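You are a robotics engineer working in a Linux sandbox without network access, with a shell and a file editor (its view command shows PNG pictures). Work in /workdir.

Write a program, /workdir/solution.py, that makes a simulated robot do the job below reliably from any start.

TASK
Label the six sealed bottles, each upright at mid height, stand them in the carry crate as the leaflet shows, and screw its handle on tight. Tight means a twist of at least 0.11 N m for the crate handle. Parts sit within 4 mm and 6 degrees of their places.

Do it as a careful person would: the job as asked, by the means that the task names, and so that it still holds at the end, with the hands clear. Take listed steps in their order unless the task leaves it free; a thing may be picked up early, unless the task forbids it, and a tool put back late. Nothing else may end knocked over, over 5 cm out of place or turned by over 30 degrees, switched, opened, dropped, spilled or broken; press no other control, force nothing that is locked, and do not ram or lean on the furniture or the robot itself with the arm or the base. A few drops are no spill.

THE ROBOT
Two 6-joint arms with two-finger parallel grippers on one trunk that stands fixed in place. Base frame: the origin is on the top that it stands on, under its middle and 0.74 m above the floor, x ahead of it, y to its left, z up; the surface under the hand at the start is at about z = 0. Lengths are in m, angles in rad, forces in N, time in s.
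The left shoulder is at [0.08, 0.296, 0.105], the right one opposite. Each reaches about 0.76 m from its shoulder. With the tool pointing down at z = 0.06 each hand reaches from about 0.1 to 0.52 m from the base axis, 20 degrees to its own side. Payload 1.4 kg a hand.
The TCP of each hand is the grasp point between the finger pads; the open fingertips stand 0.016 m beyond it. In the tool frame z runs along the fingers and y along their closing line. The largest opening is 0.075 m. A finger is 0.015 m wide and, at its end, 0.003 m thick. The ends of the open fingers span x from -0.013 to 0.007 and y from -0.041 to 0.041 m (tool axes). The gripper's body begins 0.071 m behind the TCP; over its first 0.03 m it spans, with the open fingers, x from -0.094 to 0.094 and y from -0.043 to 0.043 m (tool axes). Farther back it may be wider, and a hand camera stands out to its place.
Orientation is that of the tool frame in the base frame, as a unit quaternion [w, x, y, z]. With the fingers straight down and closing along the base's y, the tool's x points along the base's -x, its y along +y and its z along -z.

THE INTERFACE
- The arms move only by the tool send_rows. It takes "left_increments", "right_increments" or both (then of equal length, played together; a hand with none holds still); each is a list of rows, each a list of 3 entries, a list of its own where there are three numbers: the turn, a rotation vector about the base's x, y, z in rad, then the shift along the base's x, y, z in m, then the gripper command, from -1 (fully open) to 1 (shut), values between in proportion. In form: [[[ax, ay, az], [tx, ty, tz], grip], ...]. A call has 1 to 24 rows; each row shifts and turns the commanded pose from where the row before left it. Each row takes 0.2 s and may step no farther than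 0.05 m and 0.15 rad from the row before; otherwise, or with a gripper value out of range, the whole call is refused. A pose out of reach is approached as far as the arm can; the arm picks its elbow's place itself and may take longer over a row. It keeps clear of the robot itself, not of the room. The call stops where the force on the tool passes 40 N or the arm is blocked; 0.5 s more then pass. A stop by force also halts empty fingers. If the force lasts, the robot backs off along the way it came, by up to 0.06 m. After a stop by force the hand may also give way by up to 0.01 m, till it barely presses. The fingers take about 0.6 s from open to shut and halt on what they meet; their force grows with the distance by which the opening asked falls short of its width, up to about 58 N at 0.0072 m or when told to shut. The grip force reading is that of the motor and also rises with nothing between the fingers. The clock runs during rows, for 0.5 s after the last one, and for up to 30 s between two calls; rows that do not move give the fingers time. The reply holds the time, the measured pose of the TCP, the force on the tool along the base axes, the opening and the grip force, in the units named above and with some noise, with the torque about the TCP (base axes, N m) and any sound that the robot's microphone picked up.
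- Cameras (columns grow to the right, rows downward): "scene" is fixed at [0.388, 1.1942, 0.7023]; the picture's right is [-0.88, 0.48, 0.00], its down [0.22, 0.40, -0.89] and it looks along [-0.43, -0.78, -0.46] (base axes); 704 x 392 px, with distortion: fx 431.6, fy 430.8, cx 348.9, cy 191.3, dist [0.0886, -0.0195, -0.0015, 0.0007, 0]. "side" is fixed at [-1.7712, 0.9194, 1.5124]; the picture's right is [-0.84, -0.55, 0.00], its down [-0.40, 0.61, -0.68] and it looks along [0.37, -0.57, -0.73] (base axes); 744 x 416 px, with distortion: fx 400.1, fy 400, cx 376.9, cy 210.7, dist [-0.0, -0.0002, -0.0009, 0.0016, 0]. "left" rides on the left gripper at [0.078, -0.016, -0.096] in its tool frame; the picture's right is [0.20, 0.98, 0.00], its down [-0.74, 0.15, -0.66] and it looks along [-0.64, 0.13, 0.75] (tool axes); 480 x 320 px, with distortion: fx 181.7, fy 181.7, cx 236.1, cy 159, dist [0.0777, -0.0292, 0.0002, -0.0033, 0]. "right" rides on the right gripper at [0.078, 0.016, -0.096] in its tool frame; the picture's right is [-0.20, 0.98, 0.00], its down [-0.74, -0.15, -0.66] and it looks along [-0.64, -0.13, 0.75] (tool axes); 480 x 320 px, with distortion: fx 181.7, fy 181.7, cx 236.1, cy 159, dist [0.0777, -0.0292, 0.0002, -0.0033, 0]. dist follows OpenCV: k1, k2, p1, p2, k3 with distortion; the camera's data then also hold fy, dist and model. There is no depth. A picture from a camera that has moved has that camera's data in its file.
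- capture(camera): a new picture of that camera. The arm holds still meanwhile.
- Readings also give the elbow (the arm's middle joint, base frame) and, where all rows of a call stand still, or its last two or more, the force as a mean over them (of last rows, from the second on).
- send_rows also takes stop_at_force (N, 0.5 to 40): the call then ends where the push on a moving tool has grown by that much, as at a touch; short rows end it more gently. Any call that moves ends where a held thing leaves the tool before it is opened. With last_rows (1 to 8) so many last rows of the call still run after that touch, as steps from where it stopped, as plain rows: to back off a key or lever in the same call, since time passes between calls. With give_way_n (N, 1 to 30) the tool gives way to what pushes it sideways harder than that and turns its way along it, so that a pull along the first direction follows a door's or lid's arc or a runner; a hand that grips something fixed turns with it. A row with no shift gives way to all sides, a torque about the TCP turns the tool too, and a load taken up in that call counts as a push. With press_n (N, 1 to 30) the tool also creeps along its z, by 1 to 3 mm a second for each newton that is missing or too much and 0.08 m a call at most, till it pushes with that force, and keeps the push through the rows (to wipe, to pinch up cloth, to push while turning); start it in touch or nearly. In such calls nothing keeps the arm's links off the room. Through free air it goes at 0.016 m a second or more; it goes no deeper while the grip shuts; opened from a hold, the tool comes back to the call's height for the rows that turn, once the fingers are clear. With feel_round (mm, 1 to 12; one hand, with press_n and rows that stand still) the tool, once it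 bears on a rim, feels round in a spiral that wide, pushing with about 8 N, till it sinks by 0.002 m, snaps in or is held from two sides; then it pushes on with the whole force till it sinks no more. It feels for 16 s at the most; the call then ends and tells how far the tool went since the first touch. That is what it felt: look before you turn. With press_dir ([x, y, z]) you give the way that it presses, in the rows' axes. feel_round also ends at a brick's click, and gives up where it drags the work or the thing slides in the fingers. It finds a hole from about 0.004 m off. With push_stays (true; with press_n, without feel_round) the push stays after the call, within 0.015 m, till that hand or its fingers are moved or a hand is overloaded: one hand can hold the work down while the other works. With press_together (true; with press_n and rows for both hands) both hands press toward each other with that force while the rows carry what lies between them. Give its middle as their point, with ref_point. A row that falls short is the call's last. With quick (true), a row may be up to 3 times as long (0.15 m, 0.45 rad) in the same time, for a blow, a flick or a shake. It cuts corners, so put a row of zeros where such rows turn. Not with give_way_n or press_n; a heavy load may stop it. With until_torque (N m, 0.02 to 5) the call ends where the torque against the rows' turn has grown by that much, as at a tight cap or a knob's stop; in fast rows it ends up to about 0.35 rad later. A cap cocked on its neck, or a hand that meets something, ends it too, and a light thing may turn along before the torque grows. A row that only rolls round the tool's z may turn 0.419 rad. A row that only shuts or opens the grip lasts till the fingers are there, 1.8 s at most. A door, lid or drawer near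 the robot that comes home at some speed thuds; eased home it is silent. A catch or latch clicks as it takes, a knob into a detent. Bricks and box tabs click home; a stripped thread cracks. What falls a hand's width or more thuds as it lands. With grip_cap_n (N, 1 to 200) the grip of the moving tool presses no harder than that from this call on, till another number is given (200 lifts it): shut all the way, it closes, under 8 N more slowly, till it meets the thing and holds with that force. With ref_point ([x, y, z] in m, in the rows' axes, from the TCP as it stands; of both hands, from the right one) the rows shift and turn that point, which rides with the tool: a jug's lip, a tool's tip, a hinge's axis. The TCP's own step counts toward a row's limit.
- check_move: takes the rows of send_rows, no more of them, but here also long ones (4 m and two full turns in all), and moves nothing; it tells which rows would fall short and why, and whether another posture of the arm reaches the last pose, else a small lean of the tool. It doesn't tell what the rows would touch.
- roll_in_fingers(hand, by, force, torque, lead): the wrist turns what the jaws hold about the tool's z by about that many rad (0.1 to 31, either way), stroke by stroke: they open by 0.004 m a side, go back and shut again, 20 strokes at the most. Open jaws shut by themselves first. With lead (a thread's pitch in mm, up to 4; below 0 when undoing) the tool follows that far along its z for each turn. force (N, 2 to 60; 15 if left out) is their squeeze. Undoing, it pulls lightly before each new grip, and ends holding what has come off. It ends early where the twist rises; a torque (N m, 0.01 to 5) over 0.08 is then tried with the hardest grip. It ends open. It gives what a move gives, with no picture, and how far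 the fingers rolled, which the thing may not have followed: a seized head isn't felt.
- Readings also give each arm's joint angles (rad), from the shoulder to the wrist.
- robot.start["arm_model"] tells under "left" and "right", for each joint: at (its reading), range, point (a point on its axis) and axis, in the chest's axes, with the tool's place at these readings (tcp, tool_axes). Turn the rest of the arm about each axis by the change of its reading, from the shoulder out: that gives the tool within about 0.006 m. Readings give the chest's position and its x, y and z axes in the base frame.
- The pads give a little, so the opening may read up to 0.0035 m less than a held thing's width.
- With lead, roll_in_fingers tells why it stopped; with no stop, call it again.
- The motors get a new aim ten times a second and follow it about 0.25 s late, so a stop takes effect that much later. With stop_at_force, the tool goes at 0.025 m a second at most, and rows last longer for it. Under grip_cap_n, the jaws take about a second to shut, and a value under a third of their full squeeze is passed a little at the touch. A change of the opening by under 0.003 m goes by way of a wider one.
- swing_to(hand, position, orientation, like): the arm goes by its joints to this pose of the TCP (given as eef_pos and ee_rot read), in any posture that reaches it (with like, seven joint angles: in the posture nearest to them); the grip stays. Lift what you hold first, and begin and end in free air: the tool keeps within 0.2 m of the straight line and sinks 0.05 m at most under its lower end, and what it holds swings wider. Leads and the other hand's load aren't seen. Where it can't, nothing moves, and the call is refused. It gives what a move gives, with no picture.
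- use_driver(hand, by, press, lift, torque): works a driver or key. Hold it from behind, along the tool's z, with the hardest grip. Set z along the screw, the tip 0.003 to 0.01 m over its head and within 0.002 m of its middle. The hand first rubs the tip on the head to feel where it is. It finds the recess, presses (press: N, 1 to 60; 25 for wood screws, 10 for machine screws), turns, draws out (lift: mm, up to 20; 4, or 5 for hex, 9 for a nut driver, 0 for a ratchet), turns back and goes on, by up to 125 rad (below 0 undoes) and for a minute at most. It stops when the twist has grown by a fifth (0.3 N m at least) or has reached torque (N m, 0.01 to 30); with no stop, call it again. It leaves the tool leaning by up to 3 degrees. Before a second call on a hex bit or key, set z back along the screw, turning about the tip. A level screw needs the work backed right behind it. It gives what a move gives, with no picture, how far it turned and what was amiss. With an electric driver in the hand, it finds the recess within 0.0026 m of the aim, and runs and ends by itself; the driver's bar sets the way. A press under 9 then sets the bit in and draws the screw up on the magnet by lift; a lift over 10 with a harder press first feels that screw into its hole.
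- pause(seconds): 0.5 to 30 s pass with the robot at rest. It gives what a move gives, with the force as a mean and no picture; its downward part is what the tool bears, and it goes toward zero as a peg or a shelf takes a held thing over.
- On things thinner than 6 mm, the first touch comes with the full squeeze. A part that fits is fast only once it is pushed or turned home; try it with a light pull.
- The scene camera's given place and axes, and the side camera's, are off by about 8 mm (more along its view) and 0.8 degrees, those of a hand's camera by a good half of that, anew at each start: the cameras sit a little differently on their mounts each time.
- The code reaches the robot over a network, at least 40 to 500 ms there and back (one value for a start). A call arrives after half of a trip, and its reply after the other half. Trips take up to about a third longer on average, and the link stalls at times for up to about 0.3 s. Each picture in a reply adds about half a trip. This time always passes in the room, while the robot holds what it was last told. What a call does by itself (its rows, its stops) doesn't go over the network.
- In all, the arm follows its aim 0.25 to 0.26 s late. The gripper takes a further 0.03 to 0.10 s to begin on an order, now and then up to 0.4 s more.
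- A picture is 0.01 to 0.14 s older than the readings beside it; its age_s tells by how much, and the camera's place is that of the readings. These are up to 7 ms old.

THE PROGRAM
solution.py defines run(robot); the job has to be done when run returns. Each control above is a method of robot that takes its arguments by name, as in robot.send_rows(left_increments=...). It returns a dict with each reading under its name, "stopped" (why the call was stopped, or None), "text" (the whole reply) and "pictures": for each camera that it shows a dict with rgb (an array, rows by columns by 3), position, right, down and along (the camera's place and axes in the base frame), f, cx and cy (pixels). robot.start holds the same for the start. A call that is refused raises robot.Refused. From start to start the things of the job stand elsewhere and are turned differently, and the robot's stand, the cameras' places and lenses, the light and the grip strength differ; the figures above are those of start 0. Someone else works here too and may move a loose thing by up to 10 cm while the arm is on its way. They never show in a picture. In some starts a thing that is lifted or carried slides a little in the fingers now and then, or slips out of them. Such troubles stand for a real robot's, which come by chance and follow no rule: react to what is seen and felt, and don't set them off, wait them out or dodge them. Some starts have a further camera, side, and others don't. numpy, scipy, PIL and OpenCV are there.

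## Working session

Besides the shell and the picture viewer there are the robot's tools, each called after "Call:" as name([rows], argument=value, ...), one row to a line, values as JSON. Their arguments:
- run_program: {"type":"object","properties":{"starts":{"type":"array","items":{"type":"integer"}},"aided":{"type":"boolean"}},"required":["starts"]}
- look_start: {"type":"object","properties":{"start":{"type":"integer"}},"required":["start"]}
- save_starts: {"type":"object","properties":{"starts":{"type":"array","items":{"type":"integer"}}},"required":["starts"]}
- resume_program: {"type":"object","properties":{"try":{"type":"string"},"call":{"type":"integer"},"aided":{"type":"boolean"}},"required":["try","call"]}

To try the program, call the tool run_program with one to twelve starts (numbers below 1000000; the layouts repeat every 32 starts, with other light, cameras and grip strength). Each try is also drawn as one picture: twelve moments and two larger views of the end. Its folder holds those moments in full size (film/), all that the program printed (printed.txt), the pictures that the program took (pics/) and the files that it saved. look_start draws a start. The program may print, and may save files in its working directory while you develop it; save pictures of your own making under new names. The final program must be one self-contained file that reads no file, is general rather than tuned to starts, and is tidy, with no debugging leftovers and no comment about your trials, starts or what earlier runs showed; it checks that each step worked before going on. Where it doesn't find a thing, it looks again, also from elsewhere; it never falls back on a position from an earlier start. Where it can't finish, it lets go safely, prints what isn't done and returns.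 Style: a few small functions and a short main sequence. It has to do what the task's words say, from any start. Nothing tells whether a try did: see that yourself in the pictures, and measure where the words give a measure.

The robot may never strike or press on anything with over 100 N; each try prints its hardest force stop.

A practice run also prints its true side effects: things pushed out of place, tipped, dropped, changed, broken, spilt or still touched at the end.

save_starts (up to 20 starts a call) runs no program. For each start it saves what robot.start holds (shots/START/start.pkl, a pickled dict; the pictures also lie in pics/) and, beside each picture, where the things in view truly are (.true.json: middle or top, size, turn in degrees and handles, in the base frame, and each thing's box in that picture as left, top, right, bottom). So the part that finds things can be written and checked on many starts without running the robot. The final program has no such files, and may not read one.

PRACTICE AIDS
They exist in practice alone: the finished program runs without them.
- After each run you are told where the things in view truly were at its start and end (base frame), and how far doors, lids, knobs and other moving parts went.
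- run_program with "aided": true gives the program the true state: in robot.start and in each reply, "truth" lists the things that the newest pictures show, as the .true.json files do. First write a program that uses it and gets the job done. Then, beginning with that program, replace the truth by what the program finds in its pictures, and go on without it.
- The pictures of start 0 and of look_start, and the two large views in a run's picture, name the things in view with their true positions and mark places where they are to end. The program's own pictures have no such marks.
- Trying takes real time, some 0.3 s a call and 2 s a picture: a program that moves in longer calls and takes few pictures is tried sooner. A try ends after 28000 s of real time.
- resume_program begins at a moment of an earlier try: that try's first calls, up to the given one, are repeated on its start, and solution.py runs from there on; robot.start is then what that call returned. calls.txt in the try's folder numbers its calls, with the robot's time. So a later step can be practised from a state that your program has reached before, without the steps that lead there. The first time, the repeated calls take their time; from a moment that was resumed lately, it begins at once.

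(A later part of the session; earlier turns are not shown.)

```bash
cd /workdir/src; cat a_base.py b_shapes.py c_vision.py
```

```text
"""Label six bottles, stand them in the carry crate and screw its handle on.

The left arm does the job and looks with its own camera. Poses are 4 x 4
matrices in the base frame; lengths are in m and angles in rad.
"""
from itertools import combinations, islice, product
from types import SimpleNamespace as Plan

import cv2
import numpy as np
from scipy.spatial.transform import Rotation

DEG = np.pi / 180
MM = 0.001


class Setback(Exception):
    """A step did not work; the table has to be looked at again."""


# ---------------------------------------------------------------- geometry

def turn(axis, angle):
    """Rotation about x, y or z (0, 1, 2) as a pose; angle may be an array."""
    j, k = (axis + 1) % 3, (axis + 2) % 3
    T = np.zeros(np.shape(angle) + (4, 4))
    T[..., axis, axis] = T[..., 3, 3] = 1
    T[..., j, j] = T[..., k, k] = np.cos(angle)
    T[..., k, j], T[..., j, k] = np.sin(angle), -np.sin(angle)
    return T


def shift(x=0.0, y=0.0, z=0.0):
    T = np.eye(4)
    T[:3, 3] = x, y, z
    return T


def twist(v):
    """Pose from a shift and a rotation vector."""
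    T = shift(*v[:3])
    T[:3, :3] = cv2.Rodrigues(np.array(v[3:6], float))[0]
    return T


def inv(T):
    return np.linalg.inv(T)


def apply(T, points):
    return np.asarray(points) @ T[:3, :3].T + T[:3, 3]


def unit(v):
    return v / (np.linalg.norm(v, axis=-1, keepdims=True) + 1e-12)


def wrap(angle):
    return (angle + np.pi) % (2 * np.pi) - np.pi


def heading(v):
    return np.arctan2(v[1], v[0])


def on_table(x, y, yaw=0.0):
    return shift(x, y) @ turn(2, yaw)


def about(point, T):
    """The move T with point as its origin."""
    return shift(*point) @ T @ shift(*-point)


def step_between(A, B):
    """Shift and rotation vector, along the base's axes, that take A to B."""
    return B[:3, 3] - A[:3, 3], Rotation.from_matrix(B[:3, :3] @ A[:3, :3].T).as_rotvec()


def least_squares(residuals, x, prior, sigma, scale, rounds=6):
    """One linearised, outlier-proof step of a fit that is tied to a prior."""
    r = residuals(x)
    J = np.array([(residuals(x + 1e-5 * e) - r) / 1e-5 for e in np.eye(len(x))]).T
    d, tie = np.zeros(len(x)), 1 / np.asarray(sigma) ** 2
    for _ in range(rounds):
        weighted = J.T / (1 + ((r + J @ d) / scale) ** 2)
        d = -np.linalg.solve(weighted @ J + np.diag(tie), weighted @ r + (x - prior) * tie)
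    return x + d, r + J @ d


# -------------------------------------------------------------- kinematics

SIDE = {"left": 1, "right": -1}
BASE = np.array([0.06, 0.3])
Q_LOW = np.array([-2.583, -1.536, 0.35, -1.536, 0.035, -2.059])
Q_HIGH = np.array([3.019, 2.059, 3.054, 1.536, 3.107, 2.059])
UPPER, FORE, CRANK, WRIST = 0.264, 0.245, 0.06, 0.074
TCP = shift(0.044, 0, 0.1663)


def link_frames(q, side=1):
    """Frames of upper arm, forearm, wrist and tool; q may hold many postures."""
    q = np.moveaxis(np.asarray(q, float), -1, 0)
    upper = shift(BASE[0], BASE[1] * side, 0.105) @ turn(2, -side * q[0]) @ shift(0.02) @ turn(1, q[1])
    fore = upper @ shift(z=UPPER) @ turn(1, q[2])
    wrist = fore @ shift(-CRANK, 0, FORE) @ turn(1, q[3])
    hand = wrist @ shift(z=WRIST) @ turn(0, -side * q[4]) @ turn(1, q[5]) @ turn(0, side * np.pi / 2)
    return upper, fore, wrist, hand @ TCP


def fk(q, side=1):
    return link_frames(q, side)[-1]


def ik(T, side=1):
    """Joint angles for a tool pose; NaN where the arm is too short."""
    centre = T[:3, 3] - T[:3, :3] @ TCP[:3, 3] - [BASE[0], BASE[1] * side, 0.105]
    M = turn(2, -heading(centre)) @ T @ turn(0, -side * np.pi / 2)
    lean = np.arctan2(-side * M[0, 1], -side * M[2, 1])
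    x = np.hypot(*centre[:2]) - 0.02 - WRIST * np.sin(lean)
    z = centre[2] - WRIST * np.cos(lean)
    fore = np.hypot(CRANK, FORE)
    c = (x * x + z * z - UPPER ** 2 - fore ** 2) / (2 * UPPER * fore)
    bend = np.arccos(c) if abs(c) <= 1 else np.nan
    q2 = np.arctan2(x, z) - np.arctan2(fore * np.sin(bend), UPPER + fore * c)
    q3 = bend + np.arctan2(CRANK, FORE)
    return np.array([-side * heading(centre), q2, q3, wrap(lean - q2 - q3),
                     np.arccos(np.clip(M[1, 1], -1, 1)), np.arctan2(-side * M[1, 0], side * M[1, 2])])


def joint_room(q):
    """Angle left to the nearest joint limit, below zero when out of reach. A stretched elbow needs far more of it."""
    return np.nan_to_num(np.minimum((q - Q_LOW) * [1, 1, 0.16, 1, 1, 1], Q_HIGH - q), nan=-1.0).min(-1)


def tool_pose(point, yaw, pitch=0.0, roll=0.0):
    """Fingers down, facing along yaw, then swung forward by pitch and rolled."""
    return shift(*point) @ turn(2, yaw) @ turn(1, np.pi - pitch) @ turn(2, roll)


def base_error(offsets):
    """Errors of the joint readings turn the tool, but hardly shift it where the readings were zeroed."""
    zeroed = ik(tool_pose([0.38, 0.3, 0.2], 0, 10 * DEG))
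    return shift(*(fk(zeroed) - fk(zeroed + offsets))[:3, 3] + [-0.002, 0, 0.003])


def facing(T):
    """The yaw of a tool pose."""
    return heading(T[:3, 1]) - np.pi / 2


def bearing(point):
    return heading(point[:2] - BASE)


def reach(point):
    return np.linalg.norm(point[:2] - BASE)


def polar(angle, radius, z):
    return np.array([*(BASE + radius * np.array([np.cos(angle), np.sin(angle)])), z])
# ------------------------------------------------------------------ shapes

def patch(x, y):
    """Points that fill a level rectangle given by its spans in mm."""
    return MM * np.array([[u, v, 0] for u in np.arange(x[0], x[1] + 1, 4) for v in np.arange(y[0], y[1] + 1, 4)])


def stroke(a, b, spacing=0.005):
    """Points along an edge, each followed by the edge's direction."""
    a, b = np.array(a, float), np.array(b, float)
    n = max(2, int(np.linalg.norm(b - a) / spacing))
    return np.c_[a + np.outer((np.arange(n) + 0.5) / n, b - a), np.tile(unit(b - a), (n, 1))]


def ring(radius, z, n=32):
    a = np.arange(n) * 2 * np.pi / n
    return np.c_[radius * np.cos(a), radius * np.sin(a), z + 0 * a, -np.sin(a), np.cos(a), 0 * a]


def carried(T, edges):
    return np.c_[apply(T, edges[:, :3]), edges[:, 3:] @ T[:3, :3].T]


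class Solid:
    """A box, or a cylinder round the z axis, given by its spans in mm."""

    def __init__(self, x, y, z, is_round=False):
        self.low, self.high = np.sort([x, y, z]).T * MM
        self.is_round = is_round
        corners = [np.where(c, self.high, self.low) for c in np.ndindex(2, 2, 2)]
        self.box = np.vstack([stroke(a, b) for a, b in combinations(corners, 2)
                              if (a != b).sum() == 1 and np.linalg.norm(a - b) > 0.005])

    def edges(self, eye):
        if not self.is_round:
            return self.box
        r, (z0, z1) = self.high[0], (self.low[2], self.high[2])
        spread = np.arccos(min(1, r / np.hypot(*eye[:2])))
        flanks = [r * np.array([np.cos(a), np.sin(a)]) for a in heading(eye) + np.array([spread, -spread])]
        return np.vstack([ring(r, z0), ring(r, z1)] + [stroke([*f, z0], [*f, z1], 0.004) for f in flanks])

    def core(self):
        """Points well inside the outline, from wherever it is seen."""
        steps = np.array(list(np.ndindex(5, 5, 5))) / 2 - 1
        return (self.high + self.low) / 2 + steps * (self.high - self.low) * (0.25 if self.is_round else 0.45)

    def hides(self, points, eye, grow):
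        d = eye - points + 1e-9
        a, b = (self.low - grow - points) / d, (self.high + grow - points) / d
        near, far = np.minimum(a, b).max(1), np.maximum(a, b).min(1)
        if self.is_round:
            p, d = points[:, :2], d[:, :2]
            t = -(p * d).sum(1) / (d * d).sum(1)
            inside = (self.high[0] + grow) ** 2 - ((p + t[:, None] * d) ** 2).sum(1)
            half = np.sqrt(np.maximum(inside, 0) / (d * d).sum(1))
            near, far = np.maximum(near, t - half), np.minimum(far, t + half)
        return np.minimum(far, 1) > np.maximum(near, 0)

    def distance(self, points):
        out = abs(points - (self.low + self.high) / 2) - (self.high - self.low) / 2
        if self.is_round:
            out = np.stack([np.hypot(points[..., 0], points[..., 1]) - self.high[0], out[..., 2]], -1)
        return np.linalg.norm(np.maximum(out, 0), axis=-1) + np.minimum(out.max(-1), 0)


def cylinder(radius, z):
    return Solid((-radius, radius), (-radius, radius), z, True)


def slab(x, y, z):
    return Solid((-x, x), (-y, y), z)


class Shape:
    """What a thing looks like (solids and further edges; none at the height soft) and the room it takes."""

    def __init__(self, solids, bulk=None, lines=(), soft=None):
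        self.solids, self.bulk, self.lines, self.soft = solids, bulk or solids, list(lines), soft
        self.middle = (np.min([s.low for s in self.bulk], 0) + np.max([s.high for s in self.bulk], 0)) / 2

    def edges(self, eye):
        edges = np.vstack([s.edges(eye) for s in self.solids] + self.lines)
        hidden = [s.hides(edges[:, :3], eye, -0.0001) for s in self.solids]
        return edges[~np.any(hidden + [edges[:, 2] == self.soft], 0)]


class Thing:
    def __init__(self, shape, pose, colour=None):
        self.shape, self.pose, self.colour = shape, pose, colour
        self.labelled = self.spin_known = self.confirmed = False

    @property
    def middle(self):
        return apply(self.pose, self.shape.middle)

    @property
    def upright(self):
        return self.pose[2, 2] > 0.7

    @property
    def place(self):
        return self.pose[:3, 3]

    def point(self, x=0.0, y=0.0, z=0.0):
        return apply(self.pose, [x, y, z])

    def distance(self, points):
        local = apply(inv(self.pose), points)
        return np.min([s.distance(local) for s in self.shape.bulk], 0)

    def hides(self, points, eye):
        back = inv(self.pose)
        return np.any([s.hides(apply(back, points), apply(back, eye), 0.002) for s in self.shape.bulk], 0)


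def label_edges():
    """A label is a shell round the y axis with the bottle's radius; its crown is the origin."""
    a = np.linspace(-0.76, 0.76, 12)
    arc = np.c_[0.0252 * np.sin(a), 0 * a, 0.0252 * (np.cos(a) - 1), np.cos(a), 0 * a, -np.sin(a)]
    half = np.vstack([carried(shift(y=-0.02), arc), stroke([0.0185, -0.02, -0.008], [0.0185, 0.02, -0.008], 0.003)])
    return np.vstack([half, carried(turn(2, np.pi), half)])


def vee_edges(x):
    return np.vstack([stroke([u, 0, 0.0067], [u, y, 0.0285]) for u in (x - 0.006, x + 0.006) for y in (-0.029, 0.029)])


SIGNS = (1, -1)
CAP_HEIGHT, FILLED, LABEL_HEIGHT, BAR = 0.149, 0.112, 0.076, 0.147
SLOTS = [shift(x, y, 0.046) for x in (-0.033, 0.033) for y in (-0.055, 0, 0.055)]
CELLS = [on_table(x, 0.035 * s, s * np.pi / 2) @ shift(z=0.003) for s in SIGNS for x in (-0.056, 0, 0.056)]
BOTTLE = Shape([cylinder(23.6, (2, 115)), cylinder(16.35, (137.4, 156.8))], [cylinder(25, (0, 128)), cylinder(17, (128, 157))],
               soft=115 * MM)
CLOSE_EDGES = np.vstack([stroke([0.0237, -0.009, 0.025], [0.0237, 0.009, 0.025], 0.0013),
                         ring(0.01635, 0.1374, 90), ring(0.01635, 0.1568, 90)])
LABEL = Shape([], [slab(19, 20, (-8, 0))], [label_edges()])
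RACK = Shape([slab(60, 88.5, (0, 8))] + [Solid((29 * s, 37 * s), (-81.5, 81.5), (8, 44.5)) for s in SIGNS])
CRADLE = Shape([slab(75, 36, (0, 6)), Solid((-74, -66), (-20, 20), (6, 35))]
               + [Solid((x - 6, x + 6), (29 * s, 33.6 * s), (6, 28.5)) for x in (-50.7, 35) for s in SIGNS],
               [slab(75, 36, (0, 6)), Solid((-74, -44), (-34, 34), (6, 35)), Solid((29, 41), (-34, 34), (6, 30))],
               [vee_edges(-0.0507), vee_edges(0.035)])
CRATE = Shape([slab(85, 64, (0, 3)), slab(83, 8, (3, 45)), cylinder(4, (45, 62))]
              + [Solid((82.5 * s, 86.3 * s), (-65.7, 65.7), (3, 45)) for s in SIGNS]
              + [Solid((-86.3, 86.3), (62 * s, 65.7 * s), (3, 45)) for s in SIGNS]
              + [Solid((27 * s, 29 * s), (-62, 62), (3, 45)) for s in SIGNS],
              [slab(86.3, 65.7, (0, 45)), cylinder(4, (45, 62))])
HANDLE = Shape([slab(29, 7.5, (138, 156)), cylinder(6.5, (0, 138))])
STAND = Shape([cylinder(30, (0, 9)), cylinder(18, (9, 40))])
# ------------------------------------------------------------------ camera

def camera_pose(right, down, along, position):
    U, _, V = np.linalg.svd(np.array([right, down, along], float).T)
    T = shift(*position)
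    T[:3, :3] = U @ V
    return T


MOUNT = camera_pose([0.2025, 0.9793, 0], [-0.7385, 0.1527, -0.6567], [-0.6431, 0.1331, 0.7542],
                    [0.078, -0.0162, -0.0966])
FINGER = np.array([[7.5, 22.3, -50], [7.1, 6.6, -11], [6.9, 2.2, 15],
                   [-6.8, 0, 15.8], [-19.6, 0, 0], [-45.1, 0, -37]]) * MM


def gripper_outline(gap):
    """Edges of the gripper against the background, in tool axes."""
    def part(a, b):
        return stroke(0.9 * a + 0.1 * b, 0.9 * b + 0.1 * a, 0.0025)
    near, far = (FINGER + [0, gap / 2, 0]) * [1, -1, 1], FINGER + [0, gap / 2, 0]
    edges = [part(np.array([0.6, -4, -68.8]) * MM, np.array([0.6, -26, -68.8]) * MM),
             part(far[0] + [-0.0006, 0, -0.018], far[0] + [-0.0006, 0, -0.005])]
    for a in (0, 1, 3, 4):
        edges += [part(far[a], far[a + 1]), part(near[a + 1], near[a])]
    return np.vstack(edges)


def gripper_parts(gap):
    """Corner points of convex pieces that together cover the gripper."""
    levels = [(-7, 7.5, 2.5, 16), (-28, 7.5, 7, -11), (-55, 8, 23, -50), (-85, 16, 25, -58), (-85, 16, 25, -90)]
    cuts = [np.array([[x, y + gap / 2 / MM, z] for x in (back, front) for y in (0, width)]) * MM
            for back, front, width, z in levels]
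    parts = [np.vstack(pair) * [1, s, 1] for pair in zip(cuts, cuts[1:]) for s in SIGNS]
    return parts + [np.array([[x, y, z] for x in (-40, 16) for y in (-45, 45) for z in (-60, -105)]) * MM]


def sample(image, pixels):
    """Image values at an array of pixel positions."""
    flat = pixels.reshape(-1, 2).astype(np.float32)
    padded = np.vstack([flat, np.zeros((-len(flat) % 256 + 256, 2), np.float32)]).reshape(-1, 256, 2)
    values = cv2.remap(image, padded, None, cv2.INTER_LINEAR, borderMode=cv2.BORDER_REPLICATE)
    return values.reshape(-1, *image.shape[2:])[:len(flat)].reshape(pixels.shape[:-1] + image.shape[2:])


class View:
    """A picture of the hand camera and where it was taken from."""

    def __init__(self, picture, gap, gain=1.0):
        self.rgb, self.gap = np.asarray(picture["rgb"]), gap
        self.balance(gain)
        self.focal = np.array([picture["f"], picture.get("fy", picture["f"])])
        self.centre = np.array([picture["cx"], picture["cy"]])
        self.dist = np.array(picture.get("dist", np.zeros(5)), float)
        self.q = ik(camera_pose(*(picture[k] for k in ("right", "down", "along", "position"))) @ inv(MOUNT))
        self.place(fk(self.q), MOUNT)

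    def balance(self, gain):
        self.smooth = cv2.GaussianBlur((self.rgb * gain).astype(np.float32), (0, 0), 0.6)
        self.hues = hue_maps(self.smooth)

    def place(self, tool, mount):
        """Put the camera where the calibration says and mask out the gripper."""
        self.tool, self.pose = tool, tool @ mount
        self.eye, self.back = self.pose[:3, 3], inv(self.pose)
        mask = np.zeros(self.rgb.shape[:2], np.uint8)
        for part in gripper_parts(self.gap):
            cv2.fillConvexPoly(mask, cv2.convexHull(self.pixels(apply(inv(mount), part)).round().astype(np.int32)), 1)
        mask[[0, -1]] = mask[:, [0, -1]] = 1
        self.clear = 1 - cv2.dilate(mask, np.ones((5, 5))).astype(np.float32)

    def pixels(self, points):
        """Pixels of points given in the camera's axes."""
        xy = points[..., :2] / np.maximum(points[..., 2:], 1e-4)
        xy = xy / np.maximum(1, np.linalg.norm(xy, axis=-1, keepdims=True) / 1.8)
        k1, k2, p1, p2, k3 = self.dist
        r2 = (xy ** 2).sum(-1, keepdims=True)
        skew = 2 * xy.prod(-1, keepdims=True) * [p1, p2] + (r2 + 2 * xy ** 2) * [p2, p1]
        return (xy * (1 + r2 * (k1 + r2 * (k2 + r2 * k3))) + skew) * self.focal + self.centre

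    def project(self, points):
        return self.pixels(apply(self.back, points))

    def rays(self, pixels):
        """Directions of pixels in the camera's axes."""
        K = np.vstack([np.c_[np.diag(self.focal), self.centre], [0, 0, 1]])
        xy = cv2.undistortPoints(np.array(pixels, float).reshape(-1, 1, 2), K, self.dist)[:, 0]
        return unit(np.c_[xy, np.ones(len(xy))])

    def shows(self, points, others=()):
        seen = sample(self.clear, self.project(points)) > 0.9
        for other in others:
            seen &= ~other.hides(points, self.eye)
        return seen

    def normals(self, edges):
        at = self.project(edges[:, :3])
        along = unit(self.project(edges[:, :3] + 1e-4 * edges[:, 3:]) - at)
        return at, along[:, ::-1] * [-1, 1]

    def match(self, edges, span, image=None, least=6.0):
        """The strongest picture edge within span pixels of each model point: place, normal, found."""
        at, normal = self.normals(edges)
        s = np.arange(-span - 1, span + 1.01, 0.5)
        across = at[:, None] + s[:, None] * normal[:, None]
        along = (normal[:, ::-1] * [1, -1])[:, None]
        values = sum(sample(self.smooth if image is None else image, across + k * along) for k in (-1, 0, 1)) / 3
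        rise, s = values[:, 2:] - values[:, :-2], s[1:-1]
        strength = np.linalg.norm(rise, axis=2) if rise.ndim == 3 else rise
        k = np.clip(np.argmax(strength * (1 - 0.5 * (s / span) ** 2), 1), 1, len(s) - 2)
        a, b, c = (strength[np.arange(len(k)), k + j] for j in (-1, 0, 1))
        offset = s[k] + 0.5 * np.clip((a - c) / (2 * (a - 2 * b + c) - 1e-9), -1, 1)
        return at + offset[:, None] * normal, normal, (b > least) & (b >= a) & (b >= c)


# ------------------------------------------------------------- calibration

JOINT_SPREAD = np.array([0.3, 0.3, 1.5, 1.5, 1.5, 2]) * DEG
TABLE_COLOUR = np.array([122, 144, 162])


def white_balance(views):
    """Find the gains that give the table's top its own colour, and put them on the views."""
    gain = TABLE_COLOUR / np.median(np.vstack([view.rgb[view.hues["table"] * view.clear > 0] for view in views]), 0)
    for view in views:
        view.balance(gain)
    return gain


def find_mount(views):
    """Where the camera really sits, from the gripper's outline in the median picture."""
    view = views[0]
    median = np.median([v.smooth.mean(2) for v in views], 0).astype(np.float32)
    outline = gripper_outline(view.gap)
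    world = carried(view.pose @ inv(MOUNT), outline)
    normal = view.normals(world)[1]
    moves = (np.array(list(np.ndindex(21, 21, 21))) - 10) * 0.0016
    at = view.pixels(apply(inv(MOUNT), outline[:, :3] - moves[:, None]))
    contrast = np.log((sample(median, at + 2 * normal) + 10) / (sample(median, at - 2 * normal) + 10))
    x = np.r_[moves[np.clip(contrast, -0.5, 0.5).mean(1).argmax()], 0, 0, 0]

    def mount(x):
        return shift(*(MOUNT[:3, 3] + x[:3])) @ twist(np.r_[0, 0, 0, x[3:]]) @ shift(*-MOUNT[:3, 3]) @ MOUNT

    for span in (5, 3, 2, 2):
        at, normal, ok = view.match(carried(view.pose @ inv(mount(x)), outline), span, median, 3)
        x, _ = least_squares(lambda x: ((view.pixels(apply(inv(mount(x)), outline[:, :3])) - at) * normal).sum(1)[ok],
                             x, 0 * x, [0.008] * 3 + [0.01] * 3, span * 0.3)
    return mount(x)


def features(view):
    """Rays, descriptors and blueness of a view's features, with extra ones on the faint table top."""
    mask = cv2.erode(view.clear.astype(np.uint8), np.ones((9, 9)))
    colour = cv2.GaussianBlur(view.smooth, (0, 0), 1.5)
    blue = (colour[..., 2] > 1.12 * colour[..., 0]) & (colour[..., 2] > 60) & (colour[..., 2] < 235)
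    blue = cv2.erode(blue.astype(np.uint8), np.ones((7, 7))) & mask
    grey = cv2.cvtColor(view.rgb, cv2.COLOR_RGB2GRAY)
    points = cv2.SIFT_create(contrastThreshold=0.02).detect(grey, mask - blue)
    points += cv2.SIFT_create(contrastThreshold=0.003).detect(grey, blue)
    points, codes = cv2.SIFT_create().compute(grey, points)
    if len(points) < 3:
        return None
    at = np.array([p.pt for p in points])
    return view.rays(at), codes, sample(blue, at)


def feature_matches(views):
    """Rows of (view, other view, ray, other ray, on the table) for features that two views share."""
    found, rows = [features(view) for view in views], []
    for i, j in combinations(range(len(views)), 2):
        if found[i] and found[j] and views[i].pose[:3, 2] @ views[j].pose[:3, 2] > 0:
            (rays, codes, blue), (rays2, codes2, blue2) = found[i], found[j]
            rows += [[i, j, *rays[a.queryIdx], *rays2[a.trainIdx], blue[a.queryIdx] & blue2[a.trainIdx]]
                     for a, b in cv2.BFMatcher().knnMatch(codes, codes2, k=2) if a.distance < 0.75 * b.distance]
    return np.array(rows)[::len(rows) // 3000 + 1]


def calibrate(views):
    """Find the camera's mount and the errors of the joint readings; place the views."""
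    mount = find_mount(views)
    for view in views:
        view.place(view.tool, mount)
    rows, q = feature_matches(views), np.array([v.q for v in views])

    def tools(x):
        return base_error(x[:6]) @ fk(q + x[:6] + x[6:].reshape(-1, 6))

    def misses(x):
        first, second = (tools(x) @ mount)[rows[:, :2].T.astype(int)]
        a = np.einsum("nij,nj->ni", first[:, :3, :3], rows[:, 2:5])
        b = np.einsum("nij,nj->ni", second[:, :3, :3], rows[:, 5:8])
        base = second[:, :3, 3] - first[:, :3, 3]
        ta, tb = np.cross(base, a), np.cross(base, b)
        skew = (a * tb).sum(1) / np.sqrt((ta ** 2 + tb ** 2).sum(1) + 1e-12)
        landed = unit(a * (first[:, 2, 3] / np.maximum(-a[:, 2], 0.05))[:, None] - base)
        slide = ((landed - b) * unit(np.cross(tb, b))).sum(1)
        return views[0].focal[0] * np.r_[skew, slide[rows[:, 8] > 0]]

    x = np.zeros(6 + q.size)
    for scale in (6, 4, 2.5, 1.5, 0.8, 0.5):
        x, _ = least_squares(misses, x, 0 * x, np.r_[JOINT_SPREAD, np.full(q.size, 0.003)], scale)
    for view, tool in zip(views, tools(x)):
        view.place(tool, mount)
    return x[:6], mount


# ---------------------------------------------------------------- edge fit

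def model_edges(view, parts, pose, others):
    """The edges of parts, given as (shape, place in the model), that a view shows; in the model's axes."""
    placed, shown = [Thing(shape, pose @ T) for shape, T in parts], []
    for thing, (shape, T) in zip(placed, parts):
        edges = carried(T, shape.edges(apply(inv(thing.pose), view.eye)))
        shown.append(edges[view.shows(apply(pose, edges[:, :3]), [*others, *(t for t in placed if t is not thing)])])
    return np.vstack(shown)


def fit_edges(views, parts, pose_of, x, sigma, spans, others=()):
    """Move a model onto the pictures' edges; pose_of turns the unknowns x into its pose.

    Gives that pose and the share of the edges in view that are there.
    """
    hits = 0.0
    for span in spans:
        pose = pose_of(x)
        shown = [(view, model_edges(view, parts, pose, others)) for view in views]
        found = [(view, edges[:, :3], *view.match(carried(pose, edges), span)) for view, edges in shown if len(edges)]
        if not found:
            break
        ok = np.concatenate([f[-1] for f in found])

        def misses(x):
            T = pose_of(x)
            return np.concatenate([((v.project(apply(T, p)) - at) * n).sum(1) for v, p, at, n, _ in found])[ok]

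        x, r = least_squares(misses, x, 0 * x, sigma, max(0.4, span * 0.2))
        hits = (abs(r) < 0.8).sum() / (len(ok) + 10)
    return pose_of(x), hits


def edge_support(view, parts, poses, others):
    """For each of some similar poses, how strong the picture's edges are along those of a model."""
    middle = poses[len(poses) // 2]
    edges = model_edges(view, parts, middle, others)
    if not len(edges):
        return np.zeros(len(poses))
    edges = edges[::len(edges) // 150 + 1]
    at = view.project(edges[:, :3] @ np.swapaxes(poses[:, :3, :3], 1, 2) + poses[:, None, :3, 3])
    normal = view.normals(carried(middle, edges))[1]
    rise = np.linalg.norm(sample(view.smooth, at + 1.5 * normal) - sample(view.smooth, at - 1.5 * normal), axis=2)
    return (sample(view.clear, at) * rise / (rise + 30)).mean(1)


def lattice(*spans):
    """All combinations of values, each given as (first, last, step)."""
    return np.array(list(product(*(np.arange(a, b + step / 2, step) for a, b, step in spans))))
```

```bash
cd /workdir/src; cat d_search.py e_motion.py
```

```text
# ------------------------------------------------------------------ search

HUES = ("white", "dark", "wood", "red", "amber", "green", "table")
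CELL = 0.004
GRID = np.array([-0.2, -0.4]) + CELL * np.stack(np.meshgrid(np.arange(240), np.arange(340)), -1)
ABOVE = np.array([0, 1e-6, 5.0])
HALF_TURN, FULL_TURN = np.arange(0, 180, 5) * DEG, np.arange(0, 360, 6) * DEG


def hue_maps(image):
    """Per pixel, how much it has of each of the HUES."""
    h, s, v = np.moveaxis(cv2.cvtColor(image, cv2.COLOR_RGB2HSV), -1, 0)
    table = (abs(h - 208) < 20) & (s > 0.14) & (v > 75)
    maps = [(s < 0.13) & (v > 115),
            np.clip((150 - v) / 85, 0, 1) * (s < 0.35) * ~table,
            (abs(h - 29) < 11) & (abs(s - 0.4) < 0.2) & (v > 70),
            (abs(h - 184) > 166) & (s > 0.42) & (v > 70),
            (0.6 * (abs(h - 46) < 22) * np.clip((s - 0.1) / 0.15, 0, 1) + 0.4 * (abs(h - 48) < 15) * (s > 0.42)) * (v > 55),
            (abs(h - 120) < 35) * np.clip((s - 0.12) / 0.16, 0, 1) * (v > 35),
            table]
    return {name: m.astype(np.float32) for name, m in zip(HUES, maps)}


def share(view, hue, points, others=()):
    """How much of what a view shows of some points has a hue."""
    seen = sample(view.hues[hue], view.project(points))[view.shows(points, others)]
    return seen.sum() / (len(seen) + 3)


class Overhead:
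    """What the views agree on in level planes, as maps seen from above."""

    def __init__(self, views):
        self.views, self.levels = views, {}

    def level(self, z):
        """Mean over the views of each hue, and of the edges as doubled angles."""
        if z not in self.levels:
            total, count = 0, 0.7
            points = np.dstack([GRID + CELL / 2, np.full(GRID.shape[:2], z)])[::2, ::2]
            for view in self.views:
                at = cv2.resize(view.project(points).astype(np.float32), None, fx=2, fy=2)
                flat, clear, *colours = (cv2.remap(image, at, None, cv2.INTER_LINEAR)
                                         for image in (view.smooth, view.clear, *view.hues.values()))
                edge = ((cv2.Sobel(flat, -1, 1, 0) + 1j * cv2.Sobel(flat, -1, 0, 1)) ** 2).mean(2)
                edge /= abs(edge) + 4000
                total, count = total + (clear > 0.9) * np.array(colours + [edge.real, edge.imag]), count + (clear > 0.9)
            self.levels[z] = dict(zip(HUES + ("cos", "sin"), (total / count).astype(np.float32)))
        return self.levels[z]

    def spread(self, layer, z, points, weights=1.0):
        """Map of the weighted mean of a layer over points that are placed at each cell."""
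        cells = (points[:, :2] / CELL).round().astype(int)
        half = abs(cells).max() + 1
        kernel = np.zeros((2 * half + 1,) * 2, np.float32)
        np.add.at(kernel, (cells[:, 1] + half, cells[:, 0] + half), weights / len(points))
        return cv2.filter2D(self.level(z)[layer], -1, kernel, borderType=cv2.BORDER_CONSTANT)

    def hue(self, name, z, x=(0, 0), y=(0, 0), yaw=0.0):
        """Map of how much of a rectangle has a hue."""
        return np.clip(self.spread(name, z, apply(turn(2, yaw), patch(x, y))), 0, 1)

    def filled(self, name, z, *rectangle):
        """The same, but the bare table showing there counts heavily against it."""
        return self.hue(name, z, *rectangle) * (1 - self.hue("table", z, *rectangle)) ** 3

    def outline(self, edges, z, yaw):
        """Map of how well a model's level edges near the height z fit."""
        edges = carried(turn(2, yaw), edges[(abs(edges[:, 2] - z) < 0.0075) & (abs(edges[:, 5]) < 0.7)])
        doubled = -unit(edges[:, 3:5]).dot([1, 1j]) ** 2
        return np.maximum(self.spread("cos", z, edges, doubled.real) + self.spread("sin", z, edges, doubled.imag), 0)


def at_place(layer, pose):
    """The value of a map at a pose."""
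    return sample(layer.astype(np.float32), (pose[:2, 3] - GRID[0, 0]) / CELL)


def peaks(top, score_at, yaws, count, near=None, far=0.67):
    """The best poses of a score map over all yaws: on the table, and no two close together."""
    maps = np.array([score_at(yaw) for yaw in yaws])
    best, found = maps.max(0) * np.minimum(top.hue("table", 0.006, (-100, 100), (-100, 100)), 0.15), []
    best *= np.linalg.norm(GRID - BASE, axis=2) < far
    if near is not None:
        best *= np.linalg.norm(GRID - near[:2], axis=2) < 0.16
    for _ in range(count):
        i, j = np.unravel_index(best.argmax(), best.shape)
        found.append(on_table(*GRID[i, j], yaws[maps[:, i, j].argmax()]))
        best[np.linalg.norm(GRID - GRID[i, j], axis=2) < 0.035] = -1
    return found


def crate_guesses(top, near=None):
    edges = CRATE.edges(ABOVE)
    return peaks(top, lambda yaw: top.outline(edges, 0.045, yaw) * (0.2 + top.hue("white", 0.03, (-80, 80), (-60, 60), yaw)),
                 HALF_TURN, 2, near)


def rack_guesses(top, near=None):
    edges = RACK.edges(ABOVE)
    edges = edges[(abs(edges[:, 0]) > 0.055) | (abs(edges[:, 1]) > 0.085)]
    return peaks(top, lambda yaw: top.outline(edges, 0.006, yaw)
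                 * (0.05 + top.hue("dark", 0.006, (-56, 56), (-84, 84), yaw))
                 * (1 - 0.6 * top.hue("table", 0.006, (-56, 56), (-84, 84), yaw))
                 * (1 - top.hue("white", 0.045, (-4, 4), (-72, 72), yaw)) ** 2
                 * np.prod([0.1 + top.hue("white", 0.045, x, (-72, 72), yaw) for x in ((-45, -21), (21, 45))], 0),
                 HALF_TURN, 3, near)


def cradle_guesses(top, near=None):
    edges = CRADLE.edges(ABOVE)
    return peaks(top, lambda yaw: (top.outline(edges, 0.006, yaw) + top.outline(edges, 0.03, yaw))
                 * top.hue("wood", 0.006, (-70, 70), (-32, 32), yaw), FULL_TURN, 2, near)


def handle_guesses(top, near=None):
    shaft = top.hue("red", 0.06) * top.hue("red", 0.09) * (0.2 + top.hue("wood", 0.03, (-8, 8), (-8, 8)))
    return peaks(top, lambda yaw: shaft * top.hue("red", 0.152, (-26, 26), (-4, 4), yaw), HALF_TURN, 2, near)


def stray_guesses(top, things, count):
    """Small white patches on the table that belong to none of the things."""
    rim = ring(0.038, 0)[:, :3]
    score = top.hue("white", 0.005, (-12, 12), (-12, 12)) * np.clip(1 - 1.5 * top.spread("white", 0.005, rim), 0, 1)
    score *= 0.5 + top.spread("table", 0.005, rim)
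    for thing in things:
        score *= thing.distance(np.dstack([GRID, np.full(score.shape, 0.005)])) > 0.008
    return [pose for pose in peaks(top, lambda _: score, [0.0], count, far=0.6) if at_place(score, pose) > 0.8]


def standing_guesses(top, colour):
    body = sum(top.filled(colour, z, (-8, 8), (-8, 8)) for z in (0.03, 0.06, 0.09)) / 3
    return peaks(top, lambda _: body * (0.1 + top.filled("dark", 0.148, (-8, 8), (-8, 8))), [0.0], 12)


def lying_at(spot, yaw):
    """The pose of a bottle that lies with its middle over a spot and its cap toward yaw."""
    return on_table(*spot[:2], yaw) @ shift(-0.0785, 0, 0.026) @ turn(1, np.pi / 2)


def lying_guesses(top, colour):
    found = peaks(top, lambda yaw: top.filled(colour, 0.03, (-68, 28), (-16, 16), yaw)
                  * top.filled("dark", 0.03, (60, 76), (-8, 8), yaw), FULL_TURN[::2], 4, far=0.55)
    return [lying_at(pose[:3, 3], heading(pose[:3, 0])) for pose in found]


def unhidden(view, things):
    """Mask of the pixels that show neither the gripper nor one of the bottles."""
    mask = view.clear.copy()
    for bottle in things:
        for rings in ([ring(0.026, 0), ring(0.026, 0.12), ring(0.016, 0.135)], [ring(0.018, 0.135), ring(0.018, 0.158)]):
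            points = apply(view.back @ bottle.pose, np.vstack(rings)[:, :3])
            if points[:, 2].min() > 0.01:
                cv2.fillConvexPoly(mask, cv2.convexHull(view.pixels(points).round().astype(np.int32)), 0)
    return mask


def bottle_evidence(views, masks, colour, poses):
    """For each pose, how well a bottle there accounts for the colours in the masks, from -1 to 1.

    A cap's top may shine, so its side that faces the camera is looked at as well.
    """
    body = MM * np.array([[[0, y, z] for z in range(15, 106, 15) for y in (-17, 0, 17)]])
    cap = MM * np.array([[[x, y, z] for y in (-11, 0, 11)] for x, z in ((12, 145), (0, 150))])
    total, count, up = np.zeros((2, len(poses))), np.full((2, len(poses)), 0.7), poses[:, :3, 2]
    for view, mask in zip(views, masks):
        aside = np.cross(up, unit(view.eye - poses[:, :3, 3] - 0.06 * up))
        axes = np.stack([np.cross(unit(aside), up), unit(aside), up], 1)
        for k, (points, hue, weight) in enumerate([(body, colour, (aside ** 2).sum(1)), (cap, "dark", 1.0)]):
            at = view.project(poses[:, None, None, :3, 3] + points @ axes[:, None])
            free = sample(mask, at).min(1)
            fit = (1.5 * sample(view.hues[hue], at) - 0.5 - 1.5 * sample(view.hues["table"], at)).max(1)
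            total[k] += weight * (free * fit).mean(1)
            count[k] += weight * free.mean(1)
    return (total / count).min(0) * 0.3 + [0.4, 0.3] @ (total / count)


def best_nearby(views, masks, bottle):
    """The bottle moved to where the colours speak for it most, and how much they do."""
    lying = not bottle.upright
    moves = (np.array(list(np.ndindex(5, 5, 3 if lying else 1))) - [2, 2, lying]) * [0.004, 0.004, 0.08]
    poses = np.array([about(bottle.middle, on_table(*m)) @ bottle.pose for m in moves])
    scores = bottle_evidence(views, masks, bottle.colour, poses) - 0.1 * lying
    return scores.max(), Thing(BOTTLE, poses[scores.argmax()], bottle.colour)


def find_bottles(top, known):
    """Bottles besides the known ones, up to three of a colour, standing or lying; each explains its pixels away."""
    found = list(known)
    options = [Thing(BOTTLE, pose, colour) for colour in ("amber", "green")
               for pose in standing_guesses(top, colour) + lying_guesses(top, colour)]
    while True:
        masks = [unhidden(view, found) for view in top.views]
        options = [b for b in options if sum(f.colour == b.colour for f in found) < 3
                   and all(f.distance(apply(b.pose, np.outer(np.arange(0.02, 0.15, 0.01), [0, 0, 1]))).min() > 0.01 for f in found)]
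        rated = sorted((best_nearby(top.views, masks, b) for b in options), key=lambda pair: -pair[0])
        if not rated or rated[0][0] < 0.15:
            return found[len(known):]
        found.append(rated[0][1])
        options = [b for score, b in rated if score > -0.4]
# ---------------------------------------------------------------- planning

ARM_BALLS = [np.array([[0, 0, z, 42] for z in (60, 120, 180, 250)]) * MM,
             np.array([[0, 0, 0, 45]] + [[-60, 0, z, 34] for z in (20, 70, 120, 170, 220)]) * MM,
             np.array([[0, 0, 0, 40], [-55, 0, 74, 40], [0, 0, 74, 37]]) * MM]
PALM_BALLS = np.array([[-44, 0, -100, 33], [-44, 0, -135, 33], [86, -17, -104, 18]]
                      + [[x, y, -78, 17] for x in (-80, -55, -30, -5) for y in (-32, 0, 32)]
                      + [[x, -12, -115, 11] for x in (0, 20, 40, 60)]) * MM
FINGER_BALLS = np.array([[4, 2, 14, 2], [-6, 2, 12, 2], [3, 3, 4, 3], [-11, 3, 2, 3], [2, 4, -9, 4], [-19, 4, -9, 4],
                         [0, 7, -24, 7], [-30, 6, -24, 6], [-2, 10, -40, 10], [-25, 10, -40, 10], [-48, 8, -42, 8],
                         [-4, 13, -56, 13], [-35, 13, -58, 13], [-75, 12, -60, 12]]) * MM
LOAD_BALLS = {BOTTLE: np.vstack([[[0, 0, z, 26] for z in (26, 45, 65, 85, 103)], np.c_[ring(19, 6, 8)[:, :3], [7] * 8]]) * MM,
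              HANDLE: np.array([[0, 0, z, 8] for z in range(6, 140, 16)] + [[22, 0, 147, 10], [-22, 0, 147, 10]]) * MM,
              LABEL: np.array([[0, -16, -4, 6], [0, 16, -4, 6]]) * MM}
TRUNK = Thing(Shape([cylinder(54, (0, 45)), cylinder(40, (45, 110)), Solid((-160, 24), (-28, 28), (110, 900))]), np.eye(4))
PEDESTAL = Thing(Shape([cylinder(55, (0, 150)), slab(38, 102, (0, 6))]), shift(*BASE))
SKYLINE = 0.18
HIGHWAY = ik(tool_pose(polar(0, 0.28, 0.34), 0, 42 * DEG))
SPARE = 0.06
AMPLE = 0.014


def hand_balls(gap, load=None):
    """Balls (x, y, z, radius in tool axes) that cover the hand and what it holds."""
    balls = [PALM_BALLS] + [(FINGER_BALLS + [0, gap / 2, 0, 0]) * [1, s, 1, 1] for s in SIGNS]
    if load is not None:
        balls.append(np.c_[apply(load.pose, LOAD_BALLS[load.shape][:, :3]), LOAD_BALLS[load.shape][:, 3]])
    return np.vstack(balls)


def clearances(arm, postures, balls, things):
    """Per posture, the room round arm and hand, and the hand's height over the table."""
    sets = ARM_BALLS + [balls]
    centres = [s[:, :3] @ np.swapaxes(T[:, :3, :3], 1, 2) + T[:, None, :3, 3]
               for s, T in zip(sets, arm.frames(postures))]
    points, radii = np.concatenate(centres, 1), np.vstack(sets)[:, 3]
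    hand, low, high = centres[-1], points.min((0, 1)) - 0.16, points.max((0, 1)) + 0.16
    room = [(t.distance(points) - radii).min(1) for t in [TRUNK] + things
            if t is TRUNK or ((low < t.place) & (t.place < high))[:2].all()]
    room.append((PEDESTAL.distance(hand) - balls[:, 3]).min(1))
    room.append((np.linalg.norm(hand[:, :, None] - centres[0][:, None], axis=3) - balls[:, 3:] - 0.036).min((1, 2)))
    return np.min(room, 0), (hand[..., 2] - balls[:, 3]).min(1)


def between(a, b, step=0.04):
    return np.linspace(a, b, int(abs(b - a).max() / step) + 2)


def straight(A, B, step=0.01):
    """Poses along a straight move from A to B, without A."""
    move, swing = step_between(A, B)
    n = int(max(np.linalg.norm(move) / step, np.linalg.norm(swing) / (10 * step))) + 1
    return [about(A[:3, 3], twist(t * np.r_[move, swing])) @ A for t in np.arange(1, n + 1) / n]


def leant(T, angle, point=None):
    """A pose swung about a point, so that whatever hangs down moves away from the arm's base."""
    point = T[:3, 3] if point is None else point
    return about(point, turn(2, bearing(point)) @ turn(1, -angle) @ turn(2, -bearing(point))) @ T


def room_for(arm, legs, things):
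    """The least room round legs of (poses, opening, load); below zero if one is out of reach."""
    if not all(arm.reaches(*poses) for poses, _, _ in legs):
        return -1.0
    return min(clearances(arm, [arm.joints(T) for T in poses], hand_balls(gap, load), things)[0].min()
               for poses, gap, load in legs)


def swept(arm, legs):
    """The balls (x, y, z, radius) that cover arm and hand along legs."""
    return np.vstack([np.zeros((0, 4))] + [
        np.c_[apply(T, balls[:, :3]), balls[:, 3]] for poses, gap, load in legs
        for balls, link in zip(ARM_BALLS + [hand_balls(gap, load)], arm.frames([arm.joints(P) for P in poses])) for T in link])


def in_way(arm, legs, things, room=AMPLE):
    """Those of some things that leave less than some room round legs, the worst first."""
    balls = swept(arm, legs)
    left = {thing: (thing.distance(balls[:, :3]) - balls[:, 3]).min() for thing in things}
    return sorted((thing for thing in things if left[thing] < room), key=left.get)


def choose(arm, plans, things, least=0.004):
    """The first plan with ample room, else the roomiest that has the least room, else None."""
    best = None
    for plan in plans:
        plan.room = min(room_for(arm, plan.legs, things), AMPLE)
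        if plan.room > least:
            best, least = plan, plan.room
            if least == AMPLE:
                break
    return best


def way_up(arm, start, is_free):
    """Postures from start to the height at which the arm can swing round; a random tree finds the gaps."""
    rng, paths = np.random.default_rng(0), [[start]]
    for attempt in range(500):
        path = paths[-1]
        top = HIGHWAY - arm.offsets + [min(path[-1][0], 70 * DEG), 0, 0, 0, 0, 0]
        if is_free(path[-1], top):
            return path + [top]
        paths.sort(key=lambda path: arm.tool(path[-1])[2, 3])
        for _ in range(4):
            path = paths[int(len(paths) * rng.random() ** 0.5)] if attempt > 20 else [start]
            T = shift(*rng.normal(0, 0.025, 2), rng.uniform(0, 0.05)) @ arm.tool(path[-1])
            T = about(T[:3, 3], turn(2, rng.normal(0, 0.15))) @ T
            vias = (arm.joints(leant(T, angle)) for angle in np.arange(rng.uniform(-0.1, 0.15), 0.4, 0.04))
            via = next((q for q in vias if joint_room(q) > SPARE), None)
            if via is not None and is_free(path[-1], via):
                paths.append(path + [via])
                break
    return None


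def route(arm, goal, things):
    """Joint waypoints to a goal that keep clear, and high over the table where they can."""
    start, load = arm.aim, arm.load
    ends, balls = np.array([start, goal]), hand_balls(arm.gap, load)
    hangs = load is not None and load.shape is BOTTLE and load.pose[2, 2] < -0.4
    end_room = np.min(clearances(arm, ends, balls, things), 0)

    def is_free(a, b, floor=0.0):
        postures = between(a, b)
        room, height = clearances(arm, postures, balls, things)
        wanted = np.minimum(margin, (end_room - 0.002 + 0.04 * abs(postures[:, None] - ends).max(2)).min(1))
        upright = not hangs or (arm.tool(postures) @ load.pose)[:, 2, 2].min() > 0.68
        return upright and (np.minimum(room, height) >= wanted).all() and height.min() > floor

    for margin in (0.022, 0.013, 0.006):
        if is_free(start, goal, SKYLINE * (np.linalg.norm(step_between(*fk(ends))[0]) > 0.12)):
            return [goal]
        out, back = way_up(arm, start, is_free), way_up(arm, goal, is_free)
        if out and back:
            path, short = out + back[::-1], [0]
            while short[-1] < len(path) - 1:
                here = short[-1]
                short.append(next(k for k in range(len(path) - 1, here, -1) if k == here + 1 or is_free(
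                    path[here], path[k], SKYLINE * (here < len(out) <= k))))
            return [path[k] for k in short[1:]]
    raise Setback("no free way")


# --------------------------------------------------------------------- arm

OPEN = 0.075
SHIVER = np.array([12, 28, -30, 22, 18, 16]) * 0.001


class Arm:
    """One arm. Postures are joint readings; poses are true ones once offsets and base hold its errors."""

    def __init__(self, robot, hand):
        self.robot, self.hand, self.side = robot, hand, SIDE[hand]
        self.offsets, self.base, self.mount, self.gain, self.load = np.zeros(6), np.eye(4), MOUNT, 1.0, None
        self.read(robot.start)
        self.aim, self.jaws = self.q, 1 - 2 * min(self.gap, OPEN) / OPEN

    def read(self, reply):
        w, x, y, z = reply[self.hand + "_ee_rot"]
        T = shift(*reply[self.hand + "_eef_pos"]) @ twist(np.r_[0, 0, 0, Rotation.from_quat([x, y, z, w]).as_rotvec()])
        self.q, self.gap = ik(T, self.side), reply[self.hand + "_finger_gap"]
        self.grip_force = reply[self.hand + "_gripper_force"]

    def frames(self, postures):
        return [self.base @ T for T in link_frames(postures + self.offsets, self.side)]

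    def tool(self, postures):
        return self.frames(postures)[-1]

    @property
    def pose(self):
        return self.tool(self.q)

    @property
    def target(self):
        return self.tool(self.aim)

    def joints(self, T):
        return ik(inv(self.base) @ T, self.side) - self.offsets

    def reaches(self, *poses):
        return all(joint_room(self.joints(T)) > SPARE for T in poses)

    def eased(self, T, point=None, most=30 * DEG):
        """The pose, leant outward as little as the joints demand."""
        leaning = (leant(T, angle, point) for angle in np.arange(0, most + 1e-6, 2 * DEG))
        return next((P for P in leaning if joint_room(self.joints(P)) > 1.3 * SPARE), leant(T, most, point))

    def play(self, postures, **options):
        """Send one row per posture. Gives the reason if the robot stopped short."""
        postures = np.array(postures)
        if joint_room(postures).min() < min(0.005, joint_room(self.aim)):
            raise Setback("out of reach")
        for k in range(0, len(postures), 24):
            part = np.vstack([self.aim, postures[k:k + 24]])
            poses = fk(part, self.side)
            rows = [[swing.tolist(), move.tolist(), self.jaws] for move, swing in map(step_between, poses, poses[1:])]
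            try:
                reply = self.robot.send_rows(**{self.hand + "_increments": rows}, **options)
            except self.robot.Refused as refusal:
                raise Setback(f"a move was refused: {refusal}")
            self.read(reply)
            self.aim = part[-1]
            if reply["stopped"] or "out of reach" in reply["text"]:
                self.aim = self.q
                return reply["stopped"] or "out of reach"
        return None

    def spaced(self, waypoints, step=0.04):
        """Postures along joint waypoints, close enough together for one row each."""
        postures, a = [], self.aim
        for b in waypoints:
            poses = fk(np.linspace(a, b, 9), self.side)
            size = max(max(np.linalg.norm(move) / step, np.linalg.norm(swing) / min(0.135, 8 * step))
                       for move, swing in map(step_between, poses, poses[1:]))
            postures += list(np.linspace(a, b, int(8 * size) + 2)[1:])
            a = b
        return postures

    def follow(self, waypoints, step=0.04):
        stopped = self.play(self.spaced(waypoints, step))
        if stopped:
            raise Setback(stopped)

    def glide(self, *poses, step=0.02):
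        """Move in straight lines through poses."""
        legs = zip((self.target,) + poses, poses)
        self.follow([self.joints(T) for A, B in legs for T in straight(A, B, step)], 1.3 * step)

    def creep(self, T):
        """Glide to a pose close by, then take up the lag that friction leaves."""
        self.glide(T, step=0.005)
        self.play([self.aim + np.clip(self.aim - self.q, -0.02, 0.02)] * 2)

    def travel(self, T, things):
        if joint_room(self.joints(T)) < 0.01:
            raise Setback("out of reach")
        self.follow(route(self, self.joints(T), things))

    def settle(self, T, within=0.0012, tries=3):
        """Come to rest exactly at a nearby pose; a dying shiver undoes the joints' friction."""
        q = self.joints(T)
        for _ in range(tries):
            lead = [self.joints(P) for P in straight(self.target, T, 0.015)]
            stopped = self.play(lead + [q + SHIVER * (1 - k / 10) * (-1) ** k for k in range(11)])
            if stopped:
                raise Setback(stopped)
            miss = np.linalg.norm(step_between(self.pose, T)[0])
            if miss > 0.025:
                raise Setback("something is in the way")
            self.aim = self.q
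            if miss < within and abs(self.q - q).max() < 0.01:
                break

    def sink(self, hover, depth):
        """Lower the tool gently from a pose. Tells how far it really got."""
        self.play([self.joints(shift(z=-t * depth) @ hover) + 0.15 * SHIVER * (-1) ** k
                   for k, t in enumerate(np.minimum(np.arange(1, 11) / 7, 1))] + [self.joints(shift(z=-depth) @ hover)])
        return hover[2, 3] - self.pose[2, 3]

    def open(self, gap):
        self.jaws, self.load = 1 - 2 * min(gap / OPEN, 1), None
        self.play([self.aim] * 2)

    def squeeze(self, force):
        self.jaws = 1.0
        self.play([self.aim], grip_cap_n=force)

    def take(self, load, width, force, way, step=0.008):
        """Shut the fingers, check that they hold something of that width, and lift it along a way."""
        load.way, load.gap, load.first = [self.target, *way], self.gap, load.pose
        self.squeeze(force)
        self.play([self.aim] * 3)
        if abs(self.gap - width) > 0.004:
            raise Setback("the grip missed")
        self.load, load.width = load, self.gap
        self.glide(*way, step=step)

    def look(self):
        view = View(self.robot.capture(camera=self.hand)["pictures"][self.hand], self.gap, self.gain)
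        view.place(self.tool(view.q), self.mount)
        return view

    def rise(self, height):
        """Lift the hand straight up, leaning it outward as the arm's joints demand."""
        T = self.target
        frame = shift(*T[:3, 3]) @ turn(2, heading(T[:2, 3] - BASE * [1, self.side]))
        self.follow([self.joints(shift(z=t * (height - T[2, 3])) @ frame @ turn(1, -t * 32 * DEG) @ inv(frame) @ T)
                     for t in np.arange(1, 7) / 6])
```

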